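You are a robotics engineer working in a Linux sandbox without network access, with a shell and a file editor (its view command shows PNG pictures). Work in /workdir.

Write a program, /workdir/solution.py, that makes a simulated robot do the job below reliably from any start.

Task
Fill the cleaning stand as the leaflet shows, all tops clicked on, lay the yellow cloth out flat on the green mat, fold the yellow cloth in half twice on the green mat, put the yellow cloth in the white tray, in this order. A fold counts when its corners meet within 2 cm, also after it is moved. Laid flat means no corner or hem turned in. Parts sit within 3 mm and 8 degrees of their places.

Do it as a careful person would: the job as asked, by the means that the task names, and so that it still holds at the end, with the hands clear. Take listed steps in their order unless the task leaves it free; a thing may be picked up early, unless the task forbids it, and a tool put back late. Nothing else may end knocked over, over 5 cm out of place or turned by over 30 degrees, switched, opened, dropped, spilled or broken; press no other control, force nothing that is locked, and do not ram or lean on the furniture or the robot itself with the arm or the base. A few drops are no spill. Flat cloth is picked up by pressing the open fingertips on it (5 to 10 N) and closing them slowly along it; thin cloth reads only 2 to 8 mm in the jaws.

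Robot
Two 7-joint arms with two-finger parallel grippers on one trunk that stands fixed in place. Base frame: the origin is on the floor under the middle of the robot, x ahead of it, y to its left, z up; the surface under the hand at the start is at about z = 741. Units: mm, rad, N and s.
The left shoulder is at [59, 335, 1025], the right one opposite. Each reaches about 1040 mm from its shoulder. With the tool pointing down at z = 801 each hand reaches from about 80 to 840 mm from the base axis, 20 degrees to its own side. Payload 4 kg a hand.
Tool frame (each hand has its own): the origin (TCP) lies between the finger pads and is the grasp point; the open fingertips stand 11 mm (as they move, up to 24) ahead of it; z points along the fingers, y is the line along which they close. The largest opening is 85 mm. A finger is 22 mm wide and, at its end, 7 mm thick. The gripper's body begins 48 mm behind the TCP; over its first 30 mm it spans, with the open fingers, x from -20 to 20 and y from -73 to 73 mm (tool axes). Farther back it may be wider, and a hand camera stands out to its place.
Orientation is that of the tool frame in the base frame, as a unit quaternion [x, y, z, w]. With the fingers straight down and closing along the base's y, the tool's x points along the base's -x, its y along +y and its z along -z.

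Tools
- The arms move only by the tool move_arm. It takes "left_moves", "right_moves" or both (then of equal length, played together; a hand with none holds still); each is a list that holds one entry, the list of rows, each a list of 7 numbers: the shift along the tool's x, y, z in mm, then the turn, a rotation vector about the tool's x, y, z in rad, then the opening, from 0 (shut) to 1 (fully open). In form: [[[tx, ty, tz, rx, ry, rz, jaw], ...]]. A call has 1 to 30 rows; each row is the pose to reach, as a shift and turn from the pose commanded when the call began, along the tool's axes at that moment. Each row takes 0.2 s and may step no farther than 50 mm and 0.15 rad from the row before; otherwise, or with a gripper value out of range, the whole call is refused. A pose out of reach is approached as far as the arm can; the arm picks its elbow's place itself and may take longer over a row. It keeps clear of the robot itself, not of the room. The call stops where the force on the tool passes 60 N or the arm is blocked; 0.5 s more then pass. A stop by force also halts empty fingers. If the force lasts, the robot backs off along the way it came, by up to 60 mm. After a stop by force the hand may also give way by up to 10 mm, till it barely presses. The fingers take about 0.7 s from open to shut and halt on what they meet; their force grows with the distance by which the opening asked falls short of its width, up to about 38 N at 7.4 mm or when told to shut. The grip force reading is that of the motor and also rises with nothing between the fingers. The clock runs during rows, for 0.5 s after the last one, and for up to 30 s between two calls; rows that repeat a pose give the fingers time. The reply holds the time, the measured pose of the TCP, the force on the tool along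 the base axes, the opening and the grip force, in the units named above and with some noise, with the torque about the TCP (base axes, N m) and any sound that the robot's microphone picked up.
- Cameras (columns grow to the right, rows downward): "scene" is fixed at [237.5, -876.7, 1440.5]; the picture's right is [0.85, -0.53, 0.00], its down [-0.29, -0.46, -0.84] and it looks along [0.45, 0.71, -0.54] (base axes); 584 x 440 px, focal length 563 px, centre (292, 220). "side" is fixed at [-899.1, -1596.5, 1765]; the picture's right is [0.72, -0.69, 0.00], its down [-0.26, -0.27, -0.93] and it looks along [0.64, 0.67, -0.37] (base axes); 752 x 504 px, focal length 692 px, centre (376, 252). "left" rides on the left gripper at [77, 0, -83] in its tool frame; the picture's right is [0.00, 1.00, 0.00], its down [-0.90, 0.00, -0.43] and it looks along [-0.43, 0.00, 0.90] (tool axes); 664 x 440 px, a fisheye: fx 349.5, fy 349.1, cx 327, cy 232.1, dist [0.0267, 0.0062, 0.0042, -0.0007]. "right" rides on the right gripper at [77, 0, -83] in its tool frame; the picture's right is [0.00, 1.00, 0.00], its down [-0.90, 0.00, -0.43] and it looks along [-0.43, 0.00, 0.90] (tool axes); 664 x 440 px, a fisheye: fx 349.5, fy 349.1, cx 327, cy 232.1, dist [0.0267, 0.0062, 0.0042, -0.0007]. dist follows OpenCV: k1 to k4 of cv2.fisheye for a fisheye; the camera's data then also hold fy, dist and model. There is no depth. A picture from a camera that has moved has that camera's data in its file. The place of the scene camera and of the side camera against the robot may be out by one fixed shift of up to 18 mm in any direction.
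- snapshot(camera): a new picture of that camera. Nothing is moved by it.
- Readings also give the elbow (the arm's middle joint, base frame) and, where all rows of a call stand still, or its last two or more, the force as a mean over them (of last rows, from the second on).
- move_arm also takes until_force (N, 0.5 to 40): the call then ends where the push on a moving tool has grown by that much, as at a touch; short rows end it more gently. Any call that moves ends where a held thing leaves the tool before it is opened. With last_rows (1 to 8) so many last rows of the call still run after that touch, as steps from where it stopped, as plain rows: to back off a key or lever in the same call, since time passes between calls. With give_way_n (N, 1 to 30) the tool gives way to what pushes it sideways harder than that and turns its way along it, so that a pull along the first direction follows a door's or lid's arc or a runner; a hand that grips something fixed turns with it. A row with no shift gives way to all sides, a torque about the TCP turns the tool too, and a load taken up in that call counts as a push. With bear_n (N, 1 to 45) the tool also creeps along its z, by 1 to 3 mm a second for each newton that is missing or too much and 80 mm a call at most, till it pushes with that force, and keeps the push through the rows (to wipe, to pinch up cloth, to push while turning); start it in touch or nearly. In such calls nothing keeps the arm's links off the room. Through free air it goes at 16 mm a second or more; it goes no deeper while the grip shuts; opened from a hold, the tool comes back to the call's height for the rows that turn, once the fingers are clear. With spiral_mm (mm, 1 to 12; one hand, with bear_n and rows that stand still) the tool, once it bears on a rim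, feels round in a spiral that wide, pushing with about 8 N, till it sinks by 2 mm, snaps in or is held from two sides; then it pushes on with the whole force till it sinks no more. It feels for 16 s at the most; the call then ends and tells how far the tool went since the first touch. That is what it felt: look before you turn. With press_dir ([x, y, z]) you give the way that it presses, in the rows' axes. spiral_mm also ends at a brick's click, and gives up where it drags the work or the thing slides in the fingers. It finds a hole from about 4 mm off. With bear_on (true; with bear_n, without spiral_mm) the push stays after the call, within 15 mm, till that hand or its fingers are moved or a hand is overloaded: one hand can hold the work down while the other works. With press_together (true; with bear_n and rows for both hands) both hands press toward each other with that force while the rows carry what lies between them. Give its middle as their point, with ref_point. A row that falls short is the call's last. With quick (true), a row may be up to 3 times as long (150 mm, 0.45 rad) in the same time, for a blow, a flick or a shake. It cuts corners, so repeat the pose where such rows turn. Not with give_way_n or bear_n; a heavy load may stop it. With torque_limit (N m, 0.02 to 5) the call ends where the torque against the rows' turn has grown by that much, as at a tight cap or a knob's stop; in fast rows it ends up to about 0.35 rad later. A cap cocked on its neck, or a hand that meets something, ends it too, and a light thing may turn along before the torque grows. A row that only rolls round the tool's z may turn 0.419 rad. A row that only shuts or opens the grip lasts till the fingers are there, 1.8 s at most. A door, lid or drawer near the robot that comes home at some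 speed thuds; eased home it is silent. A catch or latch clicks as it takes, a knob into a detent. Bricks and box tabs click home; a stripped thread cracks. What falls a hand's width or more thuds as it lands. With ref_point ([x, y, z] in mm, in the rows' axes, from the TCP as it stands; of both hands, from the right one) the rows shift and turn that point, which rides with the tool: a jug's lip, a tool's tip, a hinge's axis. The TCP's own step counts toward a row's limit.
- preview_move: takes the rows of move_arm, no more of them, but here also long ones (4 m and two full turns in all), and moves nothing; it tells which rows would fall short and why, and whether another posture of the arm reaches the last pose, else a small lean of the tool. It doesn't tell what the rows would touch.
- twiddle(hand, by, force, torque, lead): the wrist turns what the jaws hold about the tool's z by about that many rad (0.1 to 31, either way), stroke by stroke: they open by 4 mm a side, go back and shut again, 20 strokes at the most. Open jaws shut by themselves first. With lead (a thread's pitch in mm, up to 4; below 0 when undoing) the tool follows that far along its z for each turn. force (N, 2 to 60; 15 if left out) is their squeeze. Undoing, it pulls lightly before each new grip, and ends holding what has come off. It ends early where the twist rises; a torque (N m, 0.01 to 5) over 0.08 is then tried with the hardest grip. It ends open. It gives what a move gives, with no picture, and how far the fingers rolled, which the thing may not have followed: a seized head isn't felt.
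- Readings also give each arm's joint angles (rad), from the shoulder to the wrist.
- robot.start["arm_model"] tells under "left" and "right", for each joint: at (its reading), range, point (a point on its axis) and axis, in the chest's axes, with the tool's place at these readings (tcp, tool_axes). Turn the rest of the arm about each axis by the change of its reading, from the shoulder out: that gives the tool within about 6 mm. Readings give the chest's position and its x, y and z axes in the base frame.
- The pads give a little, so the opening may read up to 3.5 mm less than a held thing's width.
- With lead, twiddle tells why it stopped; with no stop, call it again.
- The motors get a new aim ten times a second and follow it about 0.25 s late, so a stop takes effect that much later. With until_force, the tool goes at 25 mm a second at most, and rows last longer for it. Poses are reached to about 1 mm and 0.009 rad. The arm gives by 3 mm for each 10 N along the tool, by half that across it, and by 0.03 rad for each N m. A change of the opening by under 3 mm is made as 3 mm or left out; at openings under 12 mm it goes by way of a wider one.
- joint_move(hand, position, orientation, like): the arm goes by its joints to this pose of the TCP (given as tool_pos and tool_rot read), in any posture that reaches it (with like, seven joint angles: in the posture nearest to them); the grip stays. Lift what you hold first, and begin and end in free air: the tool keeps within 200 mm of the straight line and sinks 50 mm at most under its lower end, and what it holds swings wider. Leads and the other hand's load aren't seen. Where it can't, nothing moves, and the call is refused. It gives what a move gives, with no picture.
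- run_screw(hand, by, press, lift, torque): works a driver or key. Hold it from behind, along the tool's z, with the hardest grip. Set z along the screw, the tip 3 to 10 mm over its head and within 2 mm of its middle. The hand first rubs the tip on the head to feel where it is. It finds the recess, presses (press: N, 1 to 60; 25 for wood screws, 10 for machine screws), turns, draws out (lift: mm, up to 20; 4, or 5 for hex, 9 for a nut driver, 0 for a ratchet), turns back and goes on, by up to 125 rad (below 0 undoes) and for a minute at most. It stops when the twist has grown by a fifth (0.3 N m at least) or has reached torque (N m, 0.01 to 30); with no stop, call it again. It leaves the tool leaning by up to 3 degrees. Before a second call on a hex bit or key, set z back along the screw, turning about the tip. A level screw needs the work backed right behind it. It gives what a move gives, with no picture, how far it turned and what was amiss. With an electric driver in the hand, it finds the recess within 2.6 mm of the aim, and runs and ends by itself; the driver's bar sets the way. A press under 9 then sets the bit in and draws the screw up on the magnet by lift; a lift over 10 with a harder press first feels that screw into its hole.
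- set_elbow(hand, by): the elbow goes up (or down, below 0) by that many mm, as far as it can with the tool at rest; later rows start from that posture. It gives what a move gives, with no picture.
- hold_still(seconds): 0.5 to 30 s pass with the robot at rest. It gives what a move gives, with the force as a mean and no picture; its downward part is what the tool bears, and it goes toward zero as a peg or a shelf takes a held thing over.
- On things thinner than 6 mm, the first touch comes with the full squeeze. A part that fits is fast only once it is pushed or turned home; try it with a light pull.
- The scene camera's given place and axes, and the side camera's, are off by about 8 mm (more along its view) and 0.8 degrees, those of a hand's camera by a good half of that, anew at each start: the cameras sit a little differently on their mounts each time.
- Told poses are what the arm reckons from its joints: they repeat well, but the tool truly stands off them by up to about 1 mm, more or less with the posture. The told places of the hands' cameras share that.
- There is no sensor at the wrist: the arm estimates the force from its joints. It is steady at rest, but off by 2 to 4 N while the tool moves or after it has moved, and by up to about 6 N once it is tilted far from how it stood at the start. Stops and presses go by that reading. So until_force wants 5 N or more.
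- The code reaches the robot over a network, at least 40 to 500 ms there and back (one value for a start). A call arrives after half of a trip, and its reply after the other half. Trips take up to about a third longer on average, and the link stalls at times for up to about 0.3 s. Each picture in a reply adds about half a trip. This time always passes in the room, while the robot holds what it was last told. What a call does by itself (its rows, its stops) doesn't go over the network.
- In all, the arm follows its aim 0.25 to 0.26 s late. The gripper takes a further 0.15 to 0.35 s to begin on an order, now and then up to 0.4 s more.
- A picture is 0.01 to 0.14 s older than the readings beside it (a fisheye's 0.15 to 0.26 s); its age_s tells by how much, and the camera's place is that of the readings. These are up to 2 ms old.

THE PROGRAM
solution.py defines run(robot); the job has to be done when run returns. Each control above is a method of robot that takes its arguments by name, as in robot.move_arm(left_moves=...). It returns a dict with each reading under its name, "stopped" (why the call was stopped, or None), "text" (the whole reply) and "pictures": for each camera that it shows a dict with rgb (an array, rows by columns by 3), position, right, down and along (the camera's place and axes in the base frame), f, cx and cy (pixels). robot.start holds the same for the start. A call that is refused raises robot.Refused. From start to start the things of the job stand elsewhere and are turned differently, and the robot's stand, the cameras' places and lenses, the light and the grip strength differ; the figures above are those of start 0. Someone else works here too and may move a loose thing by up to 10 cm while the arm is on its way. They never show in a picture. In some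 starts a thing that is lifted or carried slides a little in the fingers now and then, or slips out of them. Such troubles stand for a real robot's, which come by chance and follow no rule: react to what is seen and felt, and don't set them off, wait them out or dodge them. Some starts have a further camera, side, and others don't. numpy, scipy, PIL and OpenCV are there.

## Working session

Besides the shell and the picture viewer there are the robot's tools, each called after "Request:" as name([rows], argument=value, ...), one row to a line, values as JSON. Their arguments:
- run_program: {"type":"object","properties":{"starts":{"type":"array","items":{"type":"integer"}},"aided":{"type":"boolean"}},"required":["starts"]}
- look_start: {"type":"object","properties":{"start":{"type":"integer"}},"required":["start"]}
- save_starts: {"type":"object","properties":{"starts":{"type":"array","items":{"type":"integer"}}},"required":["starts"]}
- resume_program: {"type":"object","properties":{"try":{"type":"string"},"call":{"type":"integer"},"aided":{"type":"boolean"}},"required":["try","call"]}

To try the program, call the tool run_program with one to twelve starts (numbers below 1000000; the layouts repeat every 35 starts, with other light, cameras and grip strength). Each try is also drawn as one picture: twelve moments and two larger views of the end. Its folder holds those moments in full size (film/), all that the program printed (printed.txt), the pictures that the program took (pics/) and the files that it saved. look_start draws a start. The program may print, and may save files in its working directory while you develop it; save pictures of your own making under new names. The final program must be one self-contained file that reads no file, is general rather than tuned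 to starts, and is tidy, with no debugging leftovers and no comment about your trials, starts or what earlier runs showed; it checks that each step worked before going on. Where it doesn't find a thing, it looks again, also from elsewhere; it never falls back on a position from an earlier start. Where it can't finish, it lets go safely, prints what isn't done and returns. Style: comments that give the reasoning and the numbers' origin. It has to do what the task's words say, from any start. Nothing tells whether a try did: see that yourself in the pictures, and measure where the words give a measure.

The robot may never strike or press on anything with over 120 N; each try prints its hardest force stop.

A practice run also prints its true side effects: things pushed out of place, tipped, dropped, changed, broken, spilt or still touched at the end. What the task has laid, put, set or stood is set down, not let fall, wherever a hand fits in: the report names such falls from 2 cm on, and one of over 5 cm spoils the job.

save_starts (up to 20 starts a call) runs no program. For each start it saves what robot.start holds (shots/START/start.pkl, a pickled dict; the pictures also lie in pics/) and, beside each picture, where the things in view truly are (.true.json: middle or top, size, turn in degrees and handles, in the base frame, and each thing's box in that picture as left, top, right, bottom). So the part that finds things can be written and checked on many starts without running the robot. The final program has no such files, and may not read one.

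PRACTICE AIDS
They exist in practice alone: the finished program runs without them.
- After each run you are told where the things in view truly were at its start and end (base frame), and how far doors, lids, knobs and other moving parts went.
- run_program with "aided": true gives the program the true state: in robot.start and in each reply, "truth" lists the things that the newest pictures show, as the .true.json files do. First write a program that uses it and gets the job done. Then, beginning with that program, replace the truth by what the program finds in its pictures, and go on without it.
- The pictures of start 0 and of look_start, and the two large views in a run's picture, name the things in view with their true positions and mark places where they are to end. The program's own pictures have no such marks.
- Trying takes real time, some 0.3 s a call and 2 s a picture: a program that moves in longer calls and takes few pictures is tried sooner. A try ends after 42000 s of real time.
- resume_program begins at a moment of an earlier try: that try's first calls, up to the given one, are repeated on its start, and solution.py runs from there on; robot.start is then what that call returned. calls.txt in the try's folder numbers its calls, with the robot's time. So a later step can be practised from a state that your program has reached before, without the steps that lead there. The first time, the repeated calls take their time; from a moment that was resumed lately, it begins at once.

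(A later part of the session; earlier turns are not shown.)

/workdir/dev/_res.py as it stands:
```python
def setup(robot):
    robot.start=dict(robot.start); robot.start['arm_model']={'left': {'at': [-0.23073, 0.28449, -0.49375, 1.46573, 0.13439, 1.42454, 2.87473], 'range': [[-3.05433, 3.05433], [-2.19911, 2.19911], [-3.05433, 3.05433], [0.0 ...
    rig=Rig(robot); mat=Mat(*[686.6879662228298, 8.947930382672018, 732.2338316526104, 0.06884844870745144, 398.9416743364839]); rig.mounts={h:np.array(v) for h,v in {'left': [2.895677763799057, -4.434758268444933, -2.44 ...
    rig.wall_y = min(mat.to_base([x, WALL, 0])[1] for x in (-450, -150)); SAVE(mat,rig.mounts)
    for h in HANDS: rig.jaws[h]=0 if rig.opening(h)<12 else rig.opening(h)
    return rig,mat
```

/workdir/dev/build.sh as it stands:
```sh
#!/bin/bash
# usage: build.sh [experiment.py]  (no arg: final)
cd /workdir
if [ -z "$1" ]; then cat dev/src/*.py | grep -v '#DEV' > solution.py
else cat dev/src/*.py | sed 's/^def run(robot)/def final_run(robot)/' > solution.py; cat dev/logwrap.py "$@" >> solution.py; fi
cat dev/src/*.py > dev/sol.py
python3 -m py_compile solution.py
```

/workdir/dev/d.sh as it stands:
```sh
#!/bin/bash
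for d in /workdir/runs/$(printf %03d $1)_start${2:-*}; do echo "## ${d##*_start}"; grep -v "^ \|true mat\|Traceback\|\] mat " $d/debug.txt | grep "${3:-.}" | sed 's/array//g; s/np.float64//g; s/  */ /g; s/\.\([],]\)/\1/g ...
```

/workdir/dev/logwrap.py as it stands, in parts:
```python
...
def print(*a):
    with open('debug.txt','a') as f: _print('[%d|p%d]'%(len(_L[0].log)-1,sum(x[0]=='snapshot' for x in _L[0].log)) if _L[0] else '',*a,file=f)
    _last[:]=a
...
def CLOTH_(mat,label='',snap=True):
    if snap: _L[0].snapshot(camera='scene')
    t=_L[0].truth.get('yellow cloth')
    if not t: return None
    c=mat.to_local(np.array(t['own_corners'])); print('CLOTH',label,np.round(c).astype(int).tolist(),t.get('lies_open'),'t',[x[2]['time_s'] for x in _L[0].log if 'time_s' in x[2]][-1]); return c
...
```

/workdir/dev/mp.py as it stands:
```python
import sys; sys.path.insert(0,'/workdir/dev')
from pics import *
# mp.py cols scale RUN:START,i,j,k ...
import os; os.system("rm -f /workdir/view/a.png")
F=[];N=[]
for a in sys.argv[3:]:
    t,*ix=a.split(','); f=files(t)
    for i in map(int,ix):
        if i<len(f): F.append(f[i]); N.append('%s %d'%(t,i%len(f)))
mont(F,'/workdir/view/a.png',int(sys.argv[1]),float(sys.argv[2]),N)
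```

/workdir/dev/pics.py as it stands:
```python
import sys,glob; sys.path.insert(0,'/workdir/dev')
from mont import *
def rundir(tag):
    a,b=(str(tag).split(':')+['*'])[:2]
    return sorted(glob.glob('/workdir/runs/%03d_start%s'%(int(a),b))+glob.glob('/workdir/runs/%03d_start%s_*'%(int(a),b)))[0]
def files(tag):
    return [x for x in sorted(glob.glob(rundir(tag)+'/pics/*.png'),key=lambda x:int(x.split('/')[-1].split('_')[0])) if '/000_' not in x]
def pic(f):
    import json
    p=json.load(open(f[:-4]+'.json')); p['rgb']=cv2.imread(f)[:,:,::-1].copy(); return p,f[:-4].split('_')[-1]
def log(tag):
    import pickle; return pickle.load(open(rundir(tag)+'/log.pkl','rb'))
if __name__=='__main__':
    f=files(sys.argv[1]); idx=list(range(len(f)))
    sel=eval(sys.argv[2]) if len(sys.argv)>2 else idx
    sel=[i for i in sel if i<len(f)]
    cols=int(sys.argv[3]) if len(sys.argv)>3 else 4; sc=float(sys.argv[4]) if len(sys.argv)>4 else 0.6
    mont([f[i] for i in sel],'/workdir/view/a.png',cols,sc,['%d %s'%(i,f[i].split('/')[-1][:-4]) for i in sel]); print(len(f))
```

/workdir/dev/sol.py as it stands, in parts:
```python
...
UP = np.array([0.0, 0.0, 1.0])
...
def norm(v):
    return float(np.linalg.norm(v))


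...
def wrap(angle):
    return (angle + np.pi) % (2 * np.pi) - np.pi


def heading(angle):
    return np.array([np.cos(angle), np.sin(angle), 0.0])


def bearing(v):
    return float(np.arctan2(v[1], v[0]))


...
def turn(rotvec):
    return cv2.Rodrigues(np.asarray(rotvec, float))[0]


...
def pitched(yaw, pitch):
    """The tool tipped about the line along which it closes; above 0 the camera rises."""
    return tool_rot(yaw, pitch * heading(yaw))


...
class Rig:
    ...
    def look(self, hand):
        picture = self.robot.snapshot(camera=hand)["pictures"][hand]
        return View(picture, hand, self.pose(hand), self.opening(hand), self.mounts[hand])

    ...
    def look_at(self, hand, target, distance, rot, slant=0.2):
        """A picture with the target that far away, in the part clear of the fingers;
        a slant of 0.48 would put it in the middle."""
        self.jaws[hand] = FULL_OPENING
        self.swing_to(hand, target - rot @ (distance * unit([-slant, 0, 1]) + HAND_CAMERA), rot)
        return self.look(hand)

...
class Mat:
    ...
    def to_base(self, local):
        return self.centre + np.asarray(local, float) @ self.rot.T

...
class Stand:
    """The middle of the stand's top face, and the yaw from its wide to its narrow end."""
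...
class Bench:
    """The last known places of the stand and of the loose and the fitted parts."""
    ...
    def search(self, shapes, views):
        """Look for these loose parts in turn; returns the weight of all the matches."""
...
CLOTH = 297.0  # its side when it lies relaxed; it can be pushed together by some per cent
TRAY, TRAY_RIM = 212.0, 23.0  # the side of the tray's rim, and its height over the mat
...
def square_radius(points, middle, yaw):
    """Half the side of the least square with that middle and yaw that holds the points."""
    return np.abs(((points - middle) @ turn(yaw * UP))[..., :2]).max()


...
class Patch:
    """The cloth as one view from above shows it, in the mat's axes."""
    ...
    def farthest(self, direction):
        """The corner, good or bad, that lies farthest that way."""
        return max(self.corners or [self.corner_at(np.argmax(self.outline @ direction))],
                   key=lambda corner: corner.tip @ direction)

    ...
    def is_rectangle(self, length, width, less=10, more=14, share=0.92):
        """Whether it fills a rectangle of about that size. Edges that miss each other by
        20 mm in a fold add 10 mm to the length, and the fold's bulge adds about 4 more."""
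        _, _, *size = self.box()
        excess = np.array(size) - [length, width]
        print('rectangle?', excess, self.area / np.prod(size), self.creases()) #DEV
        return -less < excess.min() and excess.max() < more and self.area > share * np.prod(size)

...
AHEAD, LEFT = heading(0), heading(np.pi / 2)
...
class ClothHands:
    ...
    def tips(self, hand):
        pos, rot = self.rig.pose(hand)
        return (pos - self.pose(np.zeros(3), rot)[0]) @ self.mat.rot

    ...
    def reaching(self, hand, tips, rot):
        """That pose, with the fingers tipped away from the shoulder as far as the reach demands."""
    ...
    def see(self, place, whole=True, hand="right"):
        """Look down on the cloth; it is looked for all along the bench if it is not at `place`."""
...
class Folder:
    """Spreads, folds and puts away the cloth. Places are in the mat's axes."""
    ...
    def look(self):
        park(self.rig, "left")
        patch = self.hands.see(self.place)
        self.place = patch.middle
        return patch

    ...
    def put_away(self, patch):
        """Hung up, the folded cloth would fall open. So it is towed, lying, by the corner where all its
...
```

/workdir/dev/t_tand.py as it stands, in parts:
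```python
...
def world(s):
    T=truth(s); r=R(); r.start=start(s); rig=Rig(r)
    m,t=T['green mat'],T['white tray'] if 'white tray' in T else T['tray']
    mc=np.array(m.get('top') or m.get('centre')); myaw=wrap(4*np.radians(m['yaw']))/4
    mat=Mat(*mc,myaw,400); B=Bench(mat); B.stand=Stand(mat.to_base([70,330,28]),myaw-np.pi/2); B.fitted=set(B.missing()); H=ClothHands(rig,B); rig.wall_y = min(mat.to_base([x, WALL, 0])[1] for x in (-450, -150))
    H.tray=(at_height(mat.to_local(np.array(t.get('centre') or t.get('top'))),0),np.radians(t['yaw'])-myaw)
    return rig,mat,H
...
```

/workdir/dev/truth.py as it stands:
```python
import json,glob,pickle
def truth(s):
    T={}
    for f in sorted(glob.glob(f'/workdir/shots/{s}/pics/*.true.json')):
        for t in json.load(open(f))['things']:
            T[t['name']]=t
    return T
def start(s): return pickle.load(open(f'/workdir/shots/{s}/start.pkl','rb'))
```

```bash
cd /workdir/dev; cat t_cal.py | head -30; cat top.py | head -30; cat > t_tow5.py <<'E'
import re,ast,glob,sys,numpy as np
from sol import *
np.set_printoptions(precision=0,suppress=True,linewidth=220)
def cor(l): return np.array(ast.literal_eval(re.search(r'\[\[.*\]\]',l)[0]),float)
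def spread(c): return max(norm(a-b) for a in c for b in c)
out=[]
for run in sys.argv[1:]:
  for d in sorted(glob.glob('/workdir/runs/%03d_start*'%int(run))):
    r,s=re.findall(r'(\d+)_start(\d+)',d)[0]; tag='%d:%s'%(int(r),s)
    D=open(d+'/debug.txt').read().split('\n')
    for k,l in enumerate(D):
        if '] tow [' not in l: continue
        a=np.array(re.search(r'tow \[(.*?)\]',l)[1].split(),float)
        try:
            c0=cor(D[k-1]); j=next(i for i in range(k,len(D)) if '] patch' in D[i]); c1=cor(D[j+1])
        except Exception: continue
        R=turn(UP*np.radians(a[2]-a[0]))
        d0=(c0[1]+c0[2]-c0[0]-c0[3])/2; 
        top=np.argsort(c0[:,2]+1e-3*np.arange(4)); 
        f=lambda c:(c[top[2:]].mean(0)-c[top[:2]].mean(0))
        tr=[x for x in D[:k] if '] tray' in x][-1]
        out.append((a[2]+7-a[1],tag,int(s)%35,a,re.search(r'\(\[(.*?)\]',tr)[1][:-4],'S%.0f>%.0f'%(spread(c0),spread(c1)),f(c0)[:2],(f(c1)@R-f(c0))[:2],'#%d'%(int(re.match(r'\[\d+\|p(\d+)',D[j])[1])-1),D[j].split('box')[1]))
for o in sorted(out,key=lambda o:o[0]): _=sys.stdout.write('%.0f '%o[0]+' '.join(map(str,o[1:]))+'\n')
E
python3 t_tow5.py 62 69 74 75
```

```text
import sys,time; sys.path.insert(0,'/workdir/dev')
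from pics import *; from sol import *; from truth import truth
import sol
np.set_printoptions(precision=2,suppress=True,linewidth=200)
class Run:
    def __init__(s,tag,mo=None):
        s.tag=tag; s.f=files(tag); s.L=log(tag); s.st=[]; s.tr=[]; s.call=[]; last=s.L[0][2]; T={}
        for k,(n,kw,r) in enumerate(s.L):
            if 'time_s' in r: last=r
            t=r.get('truth') or []
            for x in (t['things'] if isinstance(t,dict) else t): T[x['name']]=x
            if n=='snapshot': s.st.append(last); s.tr.append(dict(T)); s.call.append(k)
        s.mo=mo or {h:np.zeros(7) for h in HANDS}
    def view(s,i):
        p,h=pic(s.f[i]); r=s.st[i]
        return View(p,h,(np.array(r[h+'_tool_pos']),Rotation.from_quat(r[h+'_tool_rot']).as_matrix()),r[h+'_opening'],s.mo[h])
    def cal(s,sel=range(12),verbose=False):
        V=[s.view(i) for i in sel]; t=time.time(); s.mat,s.mo=calibrate(V,rough_mat(V,741)); mat,mo=s.mat,s.mo
        if verbose: print(s.tag,mat.centre,'%.2f %.2f'%(np.degrees(mat.yaw),mat.half*2),*[np.r_[mo[h][:3],np.degrees(mo[h][3:6]),100*mo[h][6]] for h in HANDS],'med %.2f'%np.median(abs(calibrate.fit.fun)),'%.1fs'%(time.time()-t))
        return s
NAMES=dict(zip(['screen spray bottle','dust blower bulb','glue remover bottle','swab tube','lens brush','spray cap','blower nozzle','dropper cap','swab cap'],[SPRAY,BULB,GLUE,TUBE,BRUSH,SPRAY_CAP,NOZZLE,DROPPER_CAP,SWAB_CAP]))
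sol.ERR=lambda p:''; sol.TRUE=lambda p:''
def load(tag):
    import pickle; m,mo=pickle.load(open(rundir(tag)+'/cal.pkl','rb')); R=Run(tag,mo); R.mat=Mat(*m); return R
sol.BAD=lambda p:False
from t_cal import *
import re,ast
# top.py COLS SIZE RUN:START,i,j  -> rectified top views centred on the cloth, true corners (red), next touch points (blue)
cols,S=int(sys.argv[1]),int(sys.argv[2]); T=[]
for a in sys.argv[3:]:
    tag,*ix=a.split(','); R=load(tag); L=open(rundir(tag)+'/debug.txt').read().split('\n'); off=0 if 'mat [' not in ''.join(L[:3]).replace('true mat','') else 1
    for i in ix:
        V=R.view(int(i))
        try: P=Patch(V,R.mat); c=P.box()[0]; ar=P.area/297**2
        except Trouble: c=np.zeros(3); ar=0
        u,v=np.meshgrid(np.linspace(210,-210,S),np.linspace(210,-210,S))
        g=c+np.dstack([v,u,0*u+1.5])
        im=np.ascontiguousarray(sample(V.rgb,V.project(R.mat.to_base(g)))[...,::-1]).astype(np.float32)
        im=np.clip(im+2.5*(im-cv2.GaussianBlur(im,(0,0),4))*(np.abs(im-cv2.GaussianBlur(im,(0,0),4)).max(axis=2,keepdims=True)<25),0,255).astype(np.uint8)
        px=lambda p:(int((210-(p[1]-c[1]))*S/420),int((210-(p[0]-c[0]))*S/420))
        k=[n for n,l in enumerate(L) if '|p%d] CLOTH  ['%(int(i)+off) in l]; txt=''
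        if k:
            for n,p in enumerate(ast.literal_eval(re.search(r'\[\[.*\]\]',L[k[0]]).group())): cv2.circle(im,px(p),3,(0,0,255),-1); cv2.putText(im,str(n),px(p),0,0.4,(0,0,200),1)
            for l in L[k[0]+1:]:
                if ' patch ' in l: txt+=' ->'+l.split()[3]; break
                if m:=re.search(r'(?:felt \w+|shut right) \[(.*?)\]',l): cv2.circle(im,px([float(x) for x in m[1].split()]),3,(255,0,0),-1)
                if 'pinched' in l: txt+=' '+'/'.join(re.findall(r"(?:right|left)'?,? ([\d.]+)",l))
        cv2.putText(im,'%s %s %.2f'%(tag,i,ar),(3,14),0,0.45,(0,0,255),1); cv2.putText(im,txt,(3,S-6),0,0.45,(0,0,255),1); T.append(im)
while len(T)%cols: T.append(0*T[0])
cv2.imwrite('/workdir/view/a.png',np.vstack([np.hstack(T[k:k+cols]) for k in range(0,len(T),cols)]))
-41 62:26 26 [-135.  -51.  -99.]  224., -348.,   S10>12 [6. 4.] [ 3. -8.] #114  [154. 153.] [152. 147. 144. 151.] [1.  0.4 0.4 0.2]
-35 74:70 0 [-132.  -54.  -96.]  206., -354.,   S17>12 [1. 0.] [-1. -1.] #138  [149. 150.] [148. 143. 141. 149.] [0.3 0.4 0.9 0.4]
-32 69:52 17 [-132.  -38.  -77.]  288.5, -273. ,    S8>9 [0. 4.] [ 2. -8.] #137  [152. 150.] [150. 151. 144. 150.] [0.4 0.5 0.6 0.2]
-30 75:87 17 [-133.  -39.  -76.]  287., -273.,   S12>8 [4. 6.] [-1. -5.] #126  [153. 151.] [149. 151. 145. 150.] [0.3 0.4 0.7 0.3]
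-23 69:60 25 [-132.  -38.  -68.]  303.5, -277.5,    S24>41 [ 2. -2.] [-6.  6.] #192  [176. 157.] [155. 167. 134. 160.] [1.8 0.3 0.9 2.1]
-23 75:130 25 [-133.  -38.  -68.]  303.5, -277.5,    S12>13 [9. 0.] [-6. -4.] #142  [156. 152.] [155.  88. 120. 148.] [1.4 0.8 2.3 3.5]
9 74:64 29 [-134.  -57.  -56.]  225.5, -355.5,    S9>15 [1. 4.] [  7. -14.] #135  [153. 152.] [144. 205.   0. 152.] [1.  0.4 0.2 0.2]
9 75:99 29 [-134.  -58.  -56.]  225.5, -357. ,    S12>10 [ 4. -6.] [2. 3.] #119  [154. 151.] [150. 146. 145. 150.] [0.5 0.3 0.4 0.5]
10 75:91 21 [-134.  -62.  -59.]  186.5, -357. ,    S10>14 [4. 0.] [-1. -8.] #137  [156. 152.] [152. 150. 145. 156.] [0.6 0.5 0.5 0.2]
11 69:56 21 [-133.  -63.  -59.]  185., -357.,   S20>21 [5. 1.] [-5. -1.] #165  [152. 153.] [153.   0. 209. 149.] [0.6 0.4 0.4 0.3]
14 74:68 33 [-133.  -57.  -50.]  231.5, -340.5,    S13>14 [ 4. -4.] [-2.  1.] #168  [152. 153.] [153. 152. 145. 149.] [0.5 0.6 0.3 0.3]
17 75:73 3 [-134.  -67.  -57.]  170. , -379.5,    S16>17 [12. -6.] [-1. -4.] #110  [157. 150.] [149. 209.   0. 150.] [2.  0.4 0.3 0.3]
18 62:38 3 [-133.  -67.  -57.]  170., -378.,   S9>8 [-4.  6.] [-2. -6.] #111  [150. 151.] [148. 146. 147. 149.] [0.4 0.2 0.5 0.2]
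18 74:77 7 [-132.  -66.  -56.]  167., -363.,   S13>9 [2. 0.] [-1. -1.] #133  [157. 151.] [149. 142. 143. 154.] [0.4 0.3 1.  1.7]
19 74:67 32 [-133.  -67.  -54.]  167. , -367.5,    S9>11 [2. 4.] [-5. -3.] #145  [150. 152.] [151. 142. 142. 151.] [0.3 0.4 1.  0.4]
22 75:113 8 [-133.  -48.  -33.]  297.5, -304.5,    S13>12 [9. 2.] [-1. -6.] #129  [151. 151.] [149. 143. 143. 149.] [0.3 0.5 0.8 0.3]
23 74:78 8 [-131.  -49.  -33.]  297.5, -304.5,    S17>10 [ 2. 14.] [-3. -7.] #135  [155. 151.] [149. 143. 142. 153.] [0.3 0.4 1.  1.8]
24 74:62 27 [-133.  -73.  -56.]  126.5, -363. ,    S12>7 [0. 8.] [-1. -5.] #122  [152. 149.] [146. 147. 146. 152.] [0.2 0.3 0.3 0.7]
25 69:55 20 [-132.  -56.  -38.]  239., -327.,   S10>10 [1. 2.] [-2. -5.] #122  [151. 151.] [150. 150. 146. 150.] [0.3 0.5 0.2 0.2]
29 62:45 10 [-133.  -57.  -35.]  248., -327.,   S16>13 [10.  4.] [-1. -5.] #142  [150. 151.] [148. 140. 143. 149.] [0.4 0.2 0.9 0.3]
30 69:53 18 [-132.  -51.  -28.]  288.5, -316.5,    S11>8 [-2.  8.] [ 1. -3.] #152  [154. 150.] [148. 134. 140. 154.] [0.4 0.3 2.  1. ]
35 69:50 15 [-132.  -67.  -38.]  170. , -334.5,    S7>6 [2. 3.] [-0. -6.] #114  [151. 150.] [150. 149. 146. 146.] [0.3 0.4 0.3 0.2]
36 75:111 6 [-135.  -75.  -46.]  125., -381.,   S9>11 [ 5. -2.] [ 0. -3.] #127  [152. 150.] [147. 147. 143. 150.] [0.4 0.3 0.4 0.3]
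36 62:30 30 [-133.  -51.  -22.]  284. , -304.5,    S6>9 [-0.  1.] [-0. -4.] #141  [150. 150.] [150. 147. 146. 149.] [0.3 0.3 0.3 0.2]
40 74:71 1 [-133.  -53.  -20.]  275., -315.,   S11>11 [ 2. -3.] [-2. -2.] #127  [153. 150.] [149. 151. 148. 150.] [0.3 0.4 0.7 0.3]
43 74:63 28 [-132.  -64.  -28.]  210.5, -357. ,    S11>12 [-2. -2.] [-1. -2.] #157  [151. 151.] [152. 148. 147. 150.] [0.4 0.4 0.4 0.2]
44 75:104 34 [-133.  -65.  -28.]  197., -354.,   S15>29 [10. -0.] [  2. -19.] #119  [158. 153.] [141. 149. 143. 154.] [1.6 0.3 0.5 0.5]
44 74:69 34 [-131.  -66.  -28.]  197., -354.,   S11>10 [2. 6.] [ 1. -1.] #126  [153. 151.] [147. 105. 152. 150.] [0.3 0.3 3.3 1. ]
46 69:51 16 [-135.  -75.  -36.]  131. , -379.5,    S9>10 [-3.  4.] [ 1. -8.] #183  [151. 149.] [149. 147. 144. 150.] [0.3 0.3 0.5 0.2]
50 62:40 5 [-134.  -71.  -28.]  164. , -352.5,    S6>9 [ 4. -0.] [-2. -4.] #131  [150. 152.] [152. 148. 146. 149.] [0.3 0.3 0.3 0.2]
52 62:48 13 [-134.  -56.  -11.]  260. , -307.5,    S22>34 [  6. -15.] [ -5. -13.] #129  [172. 151.] [149. 152. 114. 175.] [0.5 0.6 0.3 2.6]
53 75:93 23 [-134.  -77.  -32.]  123.5, -384. ,    S7>7 [ 2. -2.] [-2.  1.] #116  [151. 149.] [145. 147. 132. 148.] [0.2 0.2 1.3 0.3]
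53 69:58 23 [-132.  -77.  -32.]  122. , -385.5,    S13>15 [ 4. -4.] [-1. -4.] #115  [154. 150.] [148. 148. 144. 152.] [0.8 0.5 0.4 0.3]
53 62:48 13 [-134.  -57.  -11.]  260. , -307.5,    S9>12 [2. 0.] [ 1. -5.] #170  [150. 148.] [149. 146. 136. 149.] [0.4 0.3 0.6 0.2]
54 69:54 19 [-133.  -59.  -12.]  254. , -334.5,    S13>7 [4. 9.] [-1. -6.] #108  [153. 151.] [151. 148. 144. 152.] [0.5 0.3 0.3 1. ]
55 75:72 2 [-132.  -62.  -14.]  224., -330.,   S12>8 [4. 6.] [-1. -6.] #138  [150. 150.] [148. 145. 142. 149.] [0.3 0.5 0.7 0.4]
56 75:84 14 [-133.  -71.  -22.]  161. , -346.5,    S9>8 [ 5. -2.] [-1. -2.] #129  [151. 150.] [148. 147. 133. 150.] [0.4 0.3 1.2 0.2]
56 62:37 2 [-132.  -63.  -14.]  224. , -328.5,    S10>9 [8. 2.] [-1. -3.] #136  [152. 152.] [150. 126. 147. 148.] [0.3 0.5 2.  0.9]
56 62:46 11 [-137.  -60.  -11.]  239. , -331.5,    S8>7 [0. 4.] [-3. -3.] #137  [152. 149.] [150. 147. 125. 149.] [0.3 0.3 0.8 0.2]
56 69:49 14 [-133.  -70.  -21.]  162.5, -346.5,    S8>11 [ 2. -3.] [-1. -3.] #131  [153. 152.] [153. 148. 146. 152.] [0.5 0.5 0.3 0.2]
59 62:47 12 [-133.  -66.  -13.]  206., -327.,   S10>8 [6. 1.] [-1. -3.] #136  [154. 153.] [153. 149. 146. 145.] [0.6 0.5 0.4 0.2]
```

```bash
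cd /workdir/dev; cat e11.py _p.py res.sh; sed -n '510,530p' ../runs/075_start104/calls.txt | cut -c1-150; cat > t_pitch.py <<'E'
from t_tand import *
import sol; sol.print=lambda *a:None
for s in range(35):
    rig,mat,H=world(s); centre,yaw=H.tray; yaw=wrap(4*yaw)/4; first=np.array([-15,0,0.])
    diagonal = min(yaw + np.pi / 4 * np.array([-3, -1, 1]), key=lambda angle: abs(angle - bearing(centre - first)))
    final=diagonal+.12; e=centre + 38 * heading(diagonal + 0.15)
    _,rot=H.reaching('right',e,pitched(mat.yaw+final+np.pi/2,0))
    print(s,'lean %.2f pitch %.2f roll %.2f'%(np.arccos(-rot[2,2]),np.arcsin(rot[2,0]),np.arcsin(rot[2,1])),end=' | ')
E
python3 t_pitch.py
```

```text
def main(robot):
    rig,mat=setup(robot); B=Bench(mat); B.stand=Stand(mat.to_base([70,330,28]),mat.yaw-np.pi/2); F=Folder(rig,B); F.place=np.array([-20,-10,0.]); F.folds=FOLDS
    if FOLDS==1: F.place=np.array([-125,-30,0.])
    if FOLDS<2 and STEPS<3-FOLDS: F.hands.tray=(np.array([250,-350,0.]),0)
    if RELAY: F.hands.tray=F.find_tray(); F.spread(F.look())
    for k in range(STEPS):
        print('=====',k,F.folds,rig.state['time_s'])
        if F.step(False): print('DONE',k); return
    P=F.look(); P.is_rectangle(CLOTH/2,CLOTH/2)
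RUBS=[(10,6,[0]*6+list(range(0,41,4))),(20,2,[0]*8+list(range(0,41,4)))]
#!/bin/bash
# res.sh RUN:START exp.py : build with that run's calibration embedded
cd /workdir; python3 - "$1" > dev/_res.py <<'P'
import sys,pickle; sys.path.insert(0,'dev')
from pics import *
t=sys.argv[1]; s=log(t)[0][2]; m,mo=pickle.load(open(rundir(t)+'/cal.pkl','rb'))
print('''
def setup(robot):
    robot.start=dict(robot.start); robot.start['arm_model']=%r; robot.log[0][2]['arm_model']=robot.start['arm_model']
    rig=Rig(robot); mat=Mat(*%r); rig.mounts={h:np.array(v) for h,v in %r.items()}
    rig.wall_y = min(mat.to_base([x, WALL, 0])[1] for x in (-450, -150)); SAVE(mat,rig.mounts)
    for h in HANDS: rig.jaws[h]=0 if rig.opening(h)<12 else rig.opening(h)
    return rig,mat
'''%(s['arm_model'],m.tolist(),{h:v.tolist() for h,v in mo.items()}))
P
dev/build.sh dev/_res.py "${@:2}"
510 1193.1 s joint_move
511 1194.0 s move_arm
512 1194.3 s snapshot
513 1196.2 s joint_move
514 1197.1 s move_arm
515 1203.3 s joint_move
516 1204.2 s move_arm
517 1204.4 s snapshot
518 1207.6 s joint_move
519 1209.0 s move_arm
520 1210.7 s move_arm
521 1210.9 s snapshot
522 1212.5 s move_arm
523 1215.1 s move_arm
524 1221.0 s move_arm
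525 1221.3 s snapshot
526 1228.2 s move_arm
527 1233.8 s move_arm
528 1234.0 s snapshot
529 1236.3 s move_arm
530 1238.6 s move_arm
0 lean 0.00 pitch 0.00 roll 0.00 | 1 lean 0.66 pitch 0.13 roll 0.64 | 2 lean 0.50 pitch 0.07 roll 0.49 | 3 lean 0.38 pitch 0.26 roll 0.27 | 4 lean 0.16 pitch 0.05 roll 0.15 | 5 lean 0.22 pitch 0.06 roll 0.21 | 6 lean 0.00 pitch 0.00 roll 0.00 | 7 lean 0.00 pitch 0.00 roll 0.00 | 8 lean 0.30 pitch 0.18 roll 0.24 | 9 lean 0.34 pitch 0.18 roll 0.28 | 10 lean 0.30 pitch 0.13 roll 0.27 | 11 lean 0.36 pitch 0.07 roll 0.35 | 12 lean 0.28 pitch 0.04 roll 0.28 | 13 lean 0.36 pitch 0.02 roll 0.36 | 14 lean 0.00 pitch 0.00 roll 0.00 | 15 lean 0.04 pitch 0.02 roll 0.04 | 16 lean 0.00 pitch 0.00 roll 0.00 | 17 lean 0.54 pitch 0.52 roll 0.14 | 18 lean 0.48 pitch 0.16 roll 0.45 | 19 lean 0.26 pitch 0.03 roll 0.26 | 20 lean 0.22 pitch 0.13 roll 0.18 | 21 lean 0.44 pitch 0.31 roll 0.30 | 22 lean 0.38 pitch 0.33 roll 0.19 | 23 lean 0.00 pitch 0.00 roll 0.00 | 24 lean 0.08 pitch 0.03 roll 0.07 | 25 lean 0.92 pitch 0.80 roll 0.36 | 26 lean 0.10 pitch 0.10 roll 0.00 | 27 lean 0.06 pitch 0.04 roll 0.04 | 28 lean 0.26 pitch 0.12 roll 0.23 | 29 lean 0.02 pitch 0.01 roll 0.01 | 30 lean 0.38 pitch 0.11 roll 0.36 | 31 lean 0.02 pitch 0.01 roll 0.02 | 32 lean 0.36 pitch 0.24 roll 0.26 | 33 lean 0.28 pitch 0.18 roll 0.21 | 34 lean 0.18 pitch 0.07 roll 0.17 | 
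```

```bash
cd /workdir; dev/d.sh 75 104 '\] tray' 200; dev/d.sh 75 130 '\] tray\|beyond' 200; cat > dev/e25.py <<'E'
def main(robot):
    rig,mat=setup(robot); B=Bench(mat); B.stand=Stand(mat.to_base([70,330,28]),mat.yaw-np.pi/2); F=Folder(rig,B); H=F.hands
    H.tray=(np.array([*TRAYP[:2],0.]),TRAYP[2]); F.folds=2
    P=Patch(rig.look('right'),mat); CLOTH_(mat,snap=False)
    if SPLIT:
        carry=H.carry
        def split(paths,stride=30):
            for k in range(0,len(paths['right']),SPLIT):
                carry({'right':paths['right'][k:k+SPLIT]},stride); rig.look('right'); c=CLOTH_(mat,'seg',False)
                R=turn(UP*(H.yaw('right')-np.pi/2+np.radians(133))); print('OFF',H.tips('right').round(),((c[1]+c[2]-c[0]-c[3])/2@R).round())
        H.carry=split
    F.towed_way=-AHEAD-LEFT; F.put_away(P)
    P=H.see(F.place); P.is_rectangle(CLOTH/2,CLOTH/2); print('in tray', square_radius(P.outline, *H.tray) - TRAY / 2)
    c=P.farthest(-F.towed_way).tip
    for d,yaw,pitch in CLOSE:
        rig.look_at('right',mat.to_base(c+30*F.towed_way),d,pitched(mat.yaw+bearing(F.towed_way)+yaw,pitch),0.36)
    c=CLOTH_(mat,snap=False); print('SPREAD',max(norm(a-b) for a in c for b in c))
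E
cat > dev/_p.py <<'E'
TRAYP=(197,-354,0.2946); SPLIT=2; CLOSE=[(200,0,0.4),(200,0,0.9),(200,-0.8,0.9),(200,0.8,0.9)]
E
dev/res.sh 75:104 dev/_p.py dev/e25.py
```

```text
## 104
[307|p71] tray (np.float32(0.920979), ([ 197, -354, 0]), (0.2946018366025527)) [ 801.62 -235.41 751.15] 21.53844106368961
[513|p113] tray (np.float32(0.92415845), ([ 197, -354, 0]), (0.2946018366025527)) [ 801.62 -235.41 751.15] 21.53844106368961
[539|p119] tray (np.float32(0.93305314), ([ 197, -354, 0]), (0.3146018366025527)) [ 801.62 -235.41 751.15] 22.68435665395126
## 130
[323|p73] tray (np.float32(0.6850959), ([ 303.5, -277.5, 0. ]), (-0.40539816339744794)) [1021.95 -204.03 734.57] -19.17567594332014
[609|p136] tray (np.float32(0.7124718), ([ 303.5, -277.5, 0. ]), (-0.40539816339744794)) [1021.95 -204.03 734.57] -19.17567594332014
[614|p137] beyond [8. 4.48 0. ]
[636|p142] tray (np.float32(0.75511736), ([ 305. , -277.5, 0. ]), (-0.42539816339744796)) [1023.44 -203.92 734.57] -20.32159153358179
```

Request:
resume_program(try="075_start104", call=517, aided=true)

```text
start 104: the program ran to its end; ended at 1294 s after 46 calls; force stops 0; side effects: none; picture: runs/076_start104/film.png
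truly, at the start (base frame, mm): screen spray bottle middle [358.0, 433.0, 794.0], turned 78.0 degrees; dust blower bulb middle [351.0, 515.0, 790.0], turned 54.0 degrees; glue remover bottle middle [548.0, 365.0, 783.0], turned -46.0 degrees; swab tube middle [351.0, 345.0, 786.0], turned 133.0 degrees; lens brush middle [415.0, 354.0, 784.0], turned -101.0 degrees; spray cap middle [429.0, 510.0, 762.0], turned 168.0 degrees; blower nozzle middle [544.0, 459.0, 757.0], turned -99.0 degrees; dropper cap middle [487.0, 334.0, 758.0], turned 158.0 degrees; swab cap middle [424.0, 394.0, 758.0], turned -18.0 degrees; yellow cloth middle [528.0, -239.0, 767.0], its own corners [[609.0, -187.0, 750.0], [599.0, -276.0, 751.0], [468.0, -269.0, 752.0], [416.0, -164.0, 750.0]], 30% lying open; green mat top [576.0, 101.0, 752.0], turned -85.0 degrees; tray top [802.0, -235.0, 753.0], turned -68.0 degrees; cleaning stand middle [619.0, 436.0, 764.0], turned -85.0 degrees
truly, at the end (base frame, mm): screen spray bottle middle [612.0, 511.0, 801.0], turned 79.0 degrees; dust blower bulb middle [618.0, 458.0, 798.0], turned 57.0 degrees; glue remover bottle middle [620.0, 411.0, 791.0], turned -49.0 degrees; swab tube middle [623.0, 375.0, 794.0], turned 156.0 degrees; lens brush middle [626.0, 346.0, 792.0], turned -101.0 degrees; spray cap middle [612.0, 511.0, 837.0], turned 168.0 degrees; blower nozzle middle [618.0, 458.0, 852.0], turned 73.0 degrees; dropper cap middle [620.0, 411.0, 820.0], turned 86.0 degrees; swab cap middle [623.0, 375.0, 827.0], turned -17.0 degrees; yellow cloth middle [782.0, -239.0, 758.0], its own corners [[695.0, -193.0, 755.0], [697.0, -185.0, 755.0], [703.0, -185.0, 759.0], [693.0, -197.0, 754.0]], 26% lying open; green mat top [576.0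, 101.0, 752.0], turned -85.0 degrees; tray top [802.0, -235.0, 753.0], turned -68.0 degrees; white tray middle [802.0, -235.0, 762.0], turned -68.0 degrees; teal mailer left inner wall middle [562.0, -514.0, 751.0], turned to 0.0 degrees (shut 90.0, open 0.0); teal mailer left wall top middle [565.0, -551.0, 751.0], turned to 0.0 degrees (shut 90.0, open 0.0); teal mailer left back ear middle [668.0, -589.0, 751.0], turned to 0.0 degrees (shut 90.0, open 0.0)
truly, parts that move: teal mailer left front ear turns from 90 (shut) to 0 (open) degrees: -0 at the start, -0 to -0 on the way, -0 at the end; teal mailer left inner wall turns from 90 (shut) to 0 (open) degrees: 0 at the start, 0 to 0 on the way, 0 at the end; teal mailer left wall top turns from 90 (shut) to 0 (open) degrees: 0 at the start, 0 to 0 on the way, 0 at the end; teal mailer left outer wall turns from 90 (shut) to 0 (open) degrees: 0 at the start, 0 to 0 on the way, 0 at the end; teal mailer left back ear turns from 90 (shut) to 0 (open) degrees: 0 at the start, 0 to 0 on the way, 0 at the end; teal mailer left lid wing turns from 90 (shut) to 0 (open) degrees: 0 at the start, 0 to 0 on the way, 0 at the end
real 189 s; SPREAD 16.40121946685674
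```

```bash
cd /workdir; dev/d.sh 76 104 'OFF\|patch\|pinched\|rect' 200; cd dev; python3 mp.py 4 0.6 76:104,5,6,7,8,9,10,11,12,13,14,15,16
```

```text
## 104
[8|p2] edge pinched 5.9 [-79.25 -73.23 2.15] [-80.8 -73.09 0. ]
[11|p4] OFF [-59. -91. 15] [ 9. -1. 3]
[13|p5] OFF [ 1. -98. 20] [ 9. -1. 2]
[15|p6] OFF [ 50. -138. 48] [ 9. -2. 3]
[17|p7] OFF [ 95. -232. 48] [ 8. -3. 3]
[19|p8] OFF [ 137. -327. 48] [ 9. -4. 3]
[21|p9] OFF [ 182. -421. 48] [ 9. -11. 9]
[23|p10] OFF [ 220. -389. 43] [ 8. -12. 3]
[25|p11] OFF [ 233. -367. 22] [ 8. -11. 2]
[31|p13] patch True 0.26 box [153. 151] [150. 152. 144. 152] [0.7 0.3 0.3 0.2]
[31|p13] rectangle? [4.91 2.38] 0.9746151288010136 0
```

View /workdir/view/a.png

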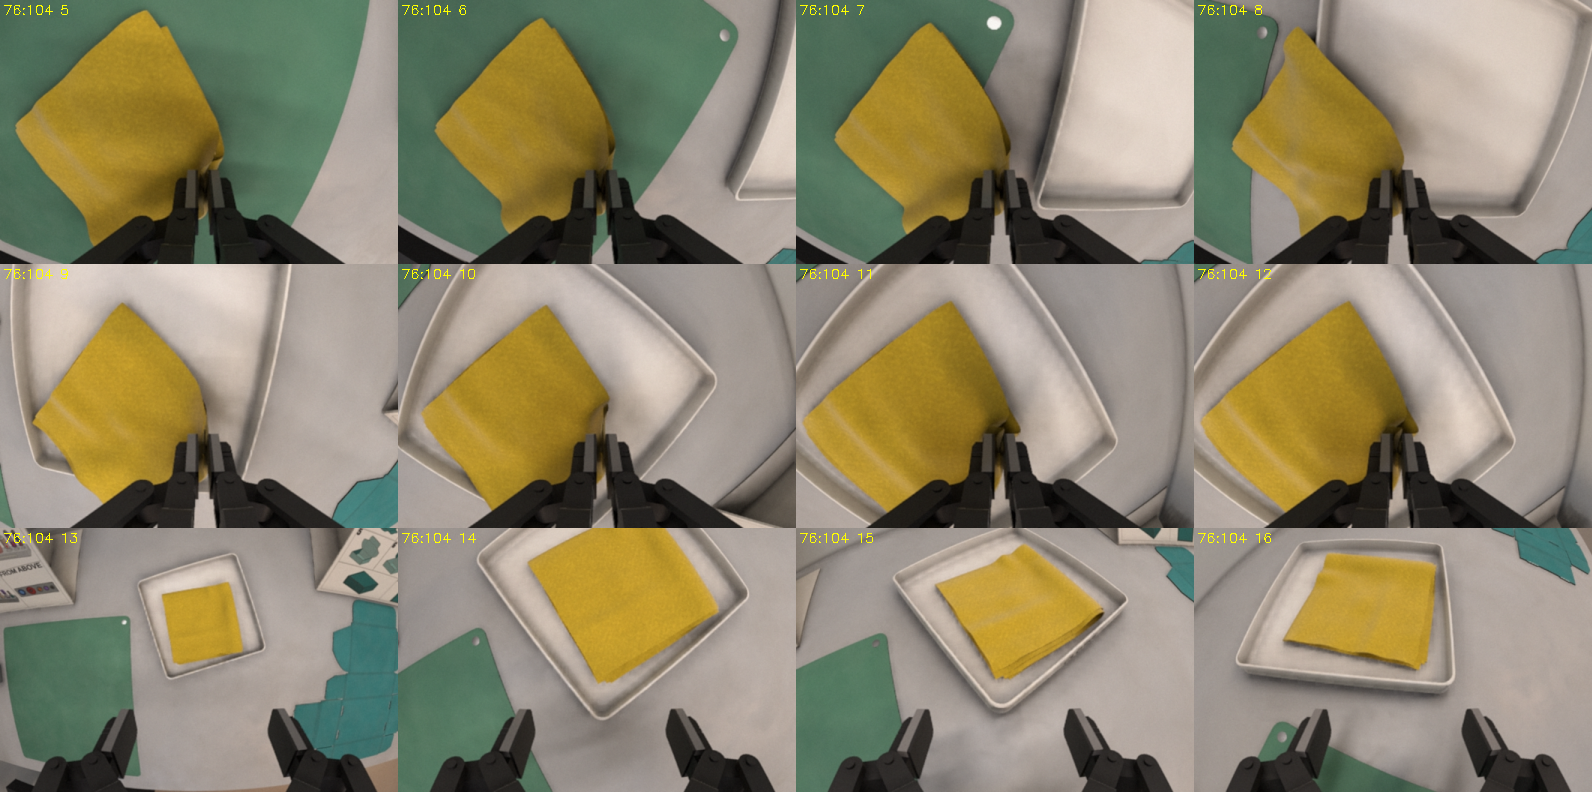

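```bash
cd /workdir; python3 - <<'E'
s=open('dev/e25.py').read()
s=s.replace("    F.towed_way=-AHEAD-LEFT;","""    else:
        carry=H.carry
        H.carry=lambda paths,stride=30: carry({'right':[(t+UP*(DZ if t[2]>40 else 0),a,p) for t,a,p in paths['right']]},STRIDE)
    F.towed_way=-AHEAD-LEFT;""")
s=s.replace("print('SPREAD',","R=turn(UP*(bearing(F.towed_way)+np.radians(126))); print('SPREAD',((c[1]+c[2]-c[0]-c[3])/2@R).round(),(P.middle-H.tray[0]).round(),")
open('dev/e25.py','w').write(s)
E
echo "TRAYP=(197,-354,0.2946); SPLIT=0; DZ=0; STRIDE=6; CLOSE=[(170,0,0.8)]" > dev/_p.py; dev/res.sh 75:104 dev/_p.py dev/e25.py
```

```text
(no output)
```

Request:
resume_program(try="075_start104", call=517, aided=true)

```text
start 104: the program ran to its end; ended at 1267 s after 22 calls; force stops 0; side effects: none; picture: runs/077_start104/film.png
truly, at the start (base frame, mm): screen spray bottle middle [358.0, 433.0, 794.0], turned 78.0 degrees; dust blower bulb middle [351.0, 515.0, 790.0], turned 54.0 degrees; glue remover bottle middle [548.0, 365.0, 783.0], turned -46.0 degrees; swab tube middle [351.0, 345.0, 786.0], turned 133.0 degrees; lens brush middle [415.0, 354.0, 784.0], turned -101.0 degrees; spray cap middle [429.0, 510.0, 762.0], turned 168.0 degrees; blower nozzle middle [544.0, 459.0, 757.0], turned -99.0 degrees; dropper cap middle [487.0, 334.0, 758.0], turned 158.0 degrees; swab cap middle [424.0, 394.0, 758.0], turned -18.0 degrees; yellow cloth middle [528.0, -239.0, 767.0], its own corners [[609.0, -187.0, 750.0], [599.0, -276.0, 751.0], [468.0, -269.0, 752.0], [416.0, -164.0, 750.0]], 30% lying open; green mat top [576.0, 101.0, 752.0], turned -85.0 degrees; tray top [802.0, -235.0, 753.0], turned -68.0 degrees; cleaning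 stand middle [619.0, 436.0, 764.0], turned -85.0 degrees
truly, at the end (base frame, mm): screen spray bottle middle [612.0, 511.0, 801.0], turned 79.0 degrees; dust blower bulb middle [618.0, 458.0, 798.0], turned 57.0 degrees; glue remover bottle middle [620.0, 411.0, 791.0], turned -49.0 degrees; swab tube middle [623.0, 375.0, 794.0], turned 156.0 degrees; lens brush middle [626.0, 346.0, 792.0], turned -101.0 degrees; spray cap middle [612.0, 511.0, 837.0], turned 168.0 degrees; blower nozzle middle [618.0, 458.0, 852.0], turned 73.0 degrees; dropper cap middle [620.0, 411.0, 820.0], turned 86.0 degrees; swab cap middle [623.0, 375.0, 827.0], turned -17.0 degrees; yellow cloth middle [784.0, -237.0, 758.0], its own corners [[695.0, -192.0, 755.0], [698.0, -184.0, 756.0], [705.0, -184.0, 759.0], [694.0, -196.0, 754.0]], 27% lying open; green mat top [576.0, 101.0, 752.0], turned -85.0 degrees; tray top [802.0, -235.0, 753.0], turned -68.0 degrees; white tray middle [802.0, -235.0, 762.0], turned -68.0 degrees; teal mailer left inner wall middle [562.0, -514.0, 751.0], turned to 0.0 degrees (shut 90.0, open 0.0); teal mailer left wall top middle [565.0, -551.0, 751.0], turned to 0.0 degrees (shut 90.0, open 0.0); teal mailer left back ear middle [668.0, -589.0, 751.0], turned to 0.0 degrees (shut 90.0, open 0.0)
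truly, parts that move: teal mailer left inner wall turns from 90 (shut) to 0 (open) degrees: 0 at the start, 0 to 0 on the way, 0 at the end; teal mailer left lid wing turns from 90 (shut) to 0 (open) degrees: 0 at the start, 0 to 0 on the way, 0 at the end; teal mailer left wall top turns from 90 (shut) to 0 (open) degrees: 0 at the start, 0 to 0 on the way, 0 at the end; teal mailer left back ear turns from 90 (shut) to 0 (open) degrees: 0 at the start, 0 to 0 on the way, 0 at the end
real 166 s; SPREAD [  7. -10.   3.] [-15.   0.   0.] 17.02938636592641
```

```bash
cd /workdir; echo "TRAYP=(197,-354,0.2946); SPLIT=0; DZ=0; STRIDE=15; CLOSE=[(170,0,0.8)]" > dev/_p.py; dev/res.sh 75:104 dev/_p.py dev/e25.py
```

```text
(no output)
```

Request:
resume_program(try="075_start104", call=517, aided=true)

```text
start 104: the program ran to its end; ended at 1254 s after 20 calls; force stops 0; side effects: none; picture: runs/078_start104/film.png
truly, at the start (base frame, mm): screen spray bottle middle [358.0, 433.0, 794.0], turned 78.0 degrees; dust blower bulb middle [351.0, 515.0, 790.0], turned 54.0 degrees; glue remover bottle middle [548.0, 365.0, 783.0], turned -46.0 degrees; swab tube middle [351.0, 345.0, 786.0], turned 133.0 degrees; lens brush middle [415.0, 354.0, 784.0], turned -101.0 degrees; spray cap middle [429.0, 510.0, 762.0], turned 168.0 degrees; blower nozzle middle [544.0, 459.0, 757.0], turned -99.0 degrees; dropper cap middle [487.0, 334.0, 758.0], turned 158.0 degrees; swab cap middle [424.0, 394.0, 758.0], turned -18.0 degrees; yellow cloth middle [528.0, -239.0, 767.0], its own corners [[609.0, -187.0, 750.0], [599.0, -276.0, 751.0], [468.0, -269.0, 752.0], [416.0, -164.0, 750.0]], 30% lying open; green mat top [576.0, 101.0, 752.0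], turned -85.0 degrees; tray top [802.0, -235.0, 753.0], turned -68.0 degrees; cleaning stand middle [619.0, 436.0, 764.0], turned -85.0 degrees
truly, at the end (base frame, mm): screen spray bottle middle [612.0, 511.0, 801.0], turned 79.0 degrees; dust blower bulb middle [618.0, 458.0, 798.0], turned 57.0 degrees; glue remover bottle middle [620.0, 411.0, 791.0], turned -49.0 degrees; swab tube middle [623.0, 375.0, 794.0], turned 156.0 degrees; lens brush middle [626.0, 346.0, 792.0], turned -101.0 degrees; spray cap middle [612.0, 511.0, 837.0], turned 168.0 degrees; blower nozzle middle [618.0, 458.0, 852.0], turned 73.0 degrees; dropper cap middle [620.0, 411.0, 820.0], turned 86.0 degrees; swab cap middle [623.0, 375.0, 827.0], turned -17.0 degrees; yellow cloth middle [785.0, -243.0, 758.0], its own corners [[687.0, -217.0, 756.0], [694.0, -205.0, 756.0], [699.0, -204.0, 759.0], [688.0, -222.0, 754.0]], 27% lying open; green mat top [576.0, 101.0, 752.0], turned -85.0 degrees; tray top [802.0, -235.0, 753.0], turned -68.0 degrees; white tray middle [802.0, -235.0, 762.0], turned -68.0 degrees; teal mailer left inner wall middle [562.0, -514.0, 751.0], turned to 0.0 degrees (shut 90.0, open 0.0); teal mailer left wall top middle [565.0, -551.0, 751.0], turned to 0.0 degrees (shut 90.0, open 0.0); teal mailer left back ear middle [668.0, -589.0, 751.0], turned to 0.0 degrees (shut 90.0, open 0.0)
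truly, parts that move: teal mailer left inner wall turns from 90 (shut) to 0 (open) degrees: 0 at the start, 0 to 0 on the way, 0 at the end; teal mailer left lid wing turns from 90 (shut) to 0 (open) degrees: 0 at the start, 0 to 0 on the way, 0 at the end; teal mailer left wall top turns from 90 (shut) to 0 (open) degrees: 0 at the start, 0 to 0 on the way, 0 at the end; teal mailer left back ear turns from 90 (shut) to 0 (open) degrees: 0 at the start, 0 to 0 on the way, 0 at the end
real 109 s; SPREAD [ 11. -14.   2.] [-14.  -6.   0.] 21.679483388678825
```

```bash
cd /workdir; echo "TRAYP=(197,-354,0.2946); SPLIT=0; DZ=25; STRIDE=15; CLOSE=[(170,0,0.8)]" > dev/_p.py; dev/res.sh 75:104 dev/_p.py dev/e25.py
```

```text
(no output)
```

Request:
resume_program(try="075_start104", call=517, aided=true)

```text
start 104: the program ran to its end; ended at 1256 s after 20 calls; force stops 0; side effects: none; picture: runs/079_start104/film.png
truly, at the start (base frame, mm): screen spray bottle middle [358.0, 433.0, 794.0], turned 78.0 degrees; dust blower bulb middle [351.0, 515.0, 790.0], turned 54.0 degrees; glue remover bottle middle [548.0, 365.0, 783.0], turned -46.0 degrees; swab tube middle [351.0, 345.0, 786.0], turned 133.0 degrees; lens brush middle [415.0, 354.0, 784.0], turned -101.0 degrees; spray cap middle [429.0, 510.0, 762.0], turned 168.0 degrees; blower nozzle middle [544.0, 459.0, 757.0], turned -99.0 degrees; dropper cap middle [487.0, 334.0, 758.0], turned 158.0 degrees; swab cap middle [424.0, 394.0, 758.0], turned -18.0 degrees; yellow cloth middle [528.0, -239.0, 767.0], its own corners [[609.0, -187.0, 750.0], [599.0, -276.0, 751.0], [468.0, -269.0, 752.0], [416.0, -164.0, 750.0]], 30% lying open; green mat top [576.0, 101.0, 752.0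], turned -85.0 degrees; tray top [802.0, -235.0, 753.0], turned -68.0 degrees; cleaning stand middle [619.0, 436.0, 764.0], turned -85.0 degrees
truly, at the end (base frame, mm): screen spray bottle middle [612.0, 511.0, 801.0], turned 79.0 degrees; dust blower bulb middle [618.0, 458.0, 798.0], turned 57.0 degrees; glue remover bottle middle [620.0, 411.0, 791.0], turned -49.0 degrees; swab tube middle [623.0, 375.0, 794.0], turned 156.0 degrees; lens brush middle [626.0, 346.0, 792.0], turned -101.0 degrees; spray cap middle [612.0, 511.0, 837.0], turned 168.0 degrees; blower nozzle middle [618.0, 458.0, 852.0], turned 73.0 degrees; dropper cap middle [620.0, 411.0, 820.0], turned 86.0 degrees; swab cap middle [623.0, 375.0, 827.0], turned -17.0 degrees; yellow cloth middle [791.0, -256.0, 758.0], its own corners [[693.0, -232.0, 755.0], [696.0, -227.0, 756.0], [701.0, -226.0, 760.0], [694.0, -236.0, 754.0]], 27% lying open; green mat top [576.0, 101.0, 752.0], turned -85.0 degrees; tray top [802.0, -235.0, 753.0], turned -68.0 degrees; white tray middle [802.0, -235.0, 762.0], turned -68.0 degrees; teal mailer left inner wall middle [562.0, -514.0, 751.0], turned to 0.0 degrees (shut 90.0, open 0.0); teal mailer left wall top middle [565.0, -551.0, 751.0], turned to 0.0 degrees (shut 90.0, open 0.0); teal mailer left back ear middle [668.0, -589.0, 751.0], turned to 0.0 degrees (shut 90.0, open 0.0)
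truly, parts that move: teal mailer left inner wall turns from 90 (shut) to 0 (open) degrees: 0 at the start, 0 to 0 on the way, 0 at the end; teal mailer left lid wing turns from 90 (shut) to 0 (open) degrees: 0 at the start, 0 to 0 on the way, 0 at the end; teal mailer left wall top turns from 90 (shut) to 0 (open) degrees: 0 at the start, 0 to 0 on the way, 0 at the end; teal mailer left back ear turns from 90 (shut) to 0 (open) degrees: 0 at the start, 0 to 0 on the way, 0 at the end
real 129 s; SPREAD [ 5. -7.  4.] [ -8. -21.   0.] 13.601470508735451
```

```bash
cd /workdir; echo "TRAYP=(197,-354,0.2946); SPLIT=0; DZ=25; STRIDE=7; CLOSE=[(170,0,0.8)]" > dev/_p.py; dev/res.sh 75:104 dev/_p.py dev/e25.py
```

```text
(no output)
```

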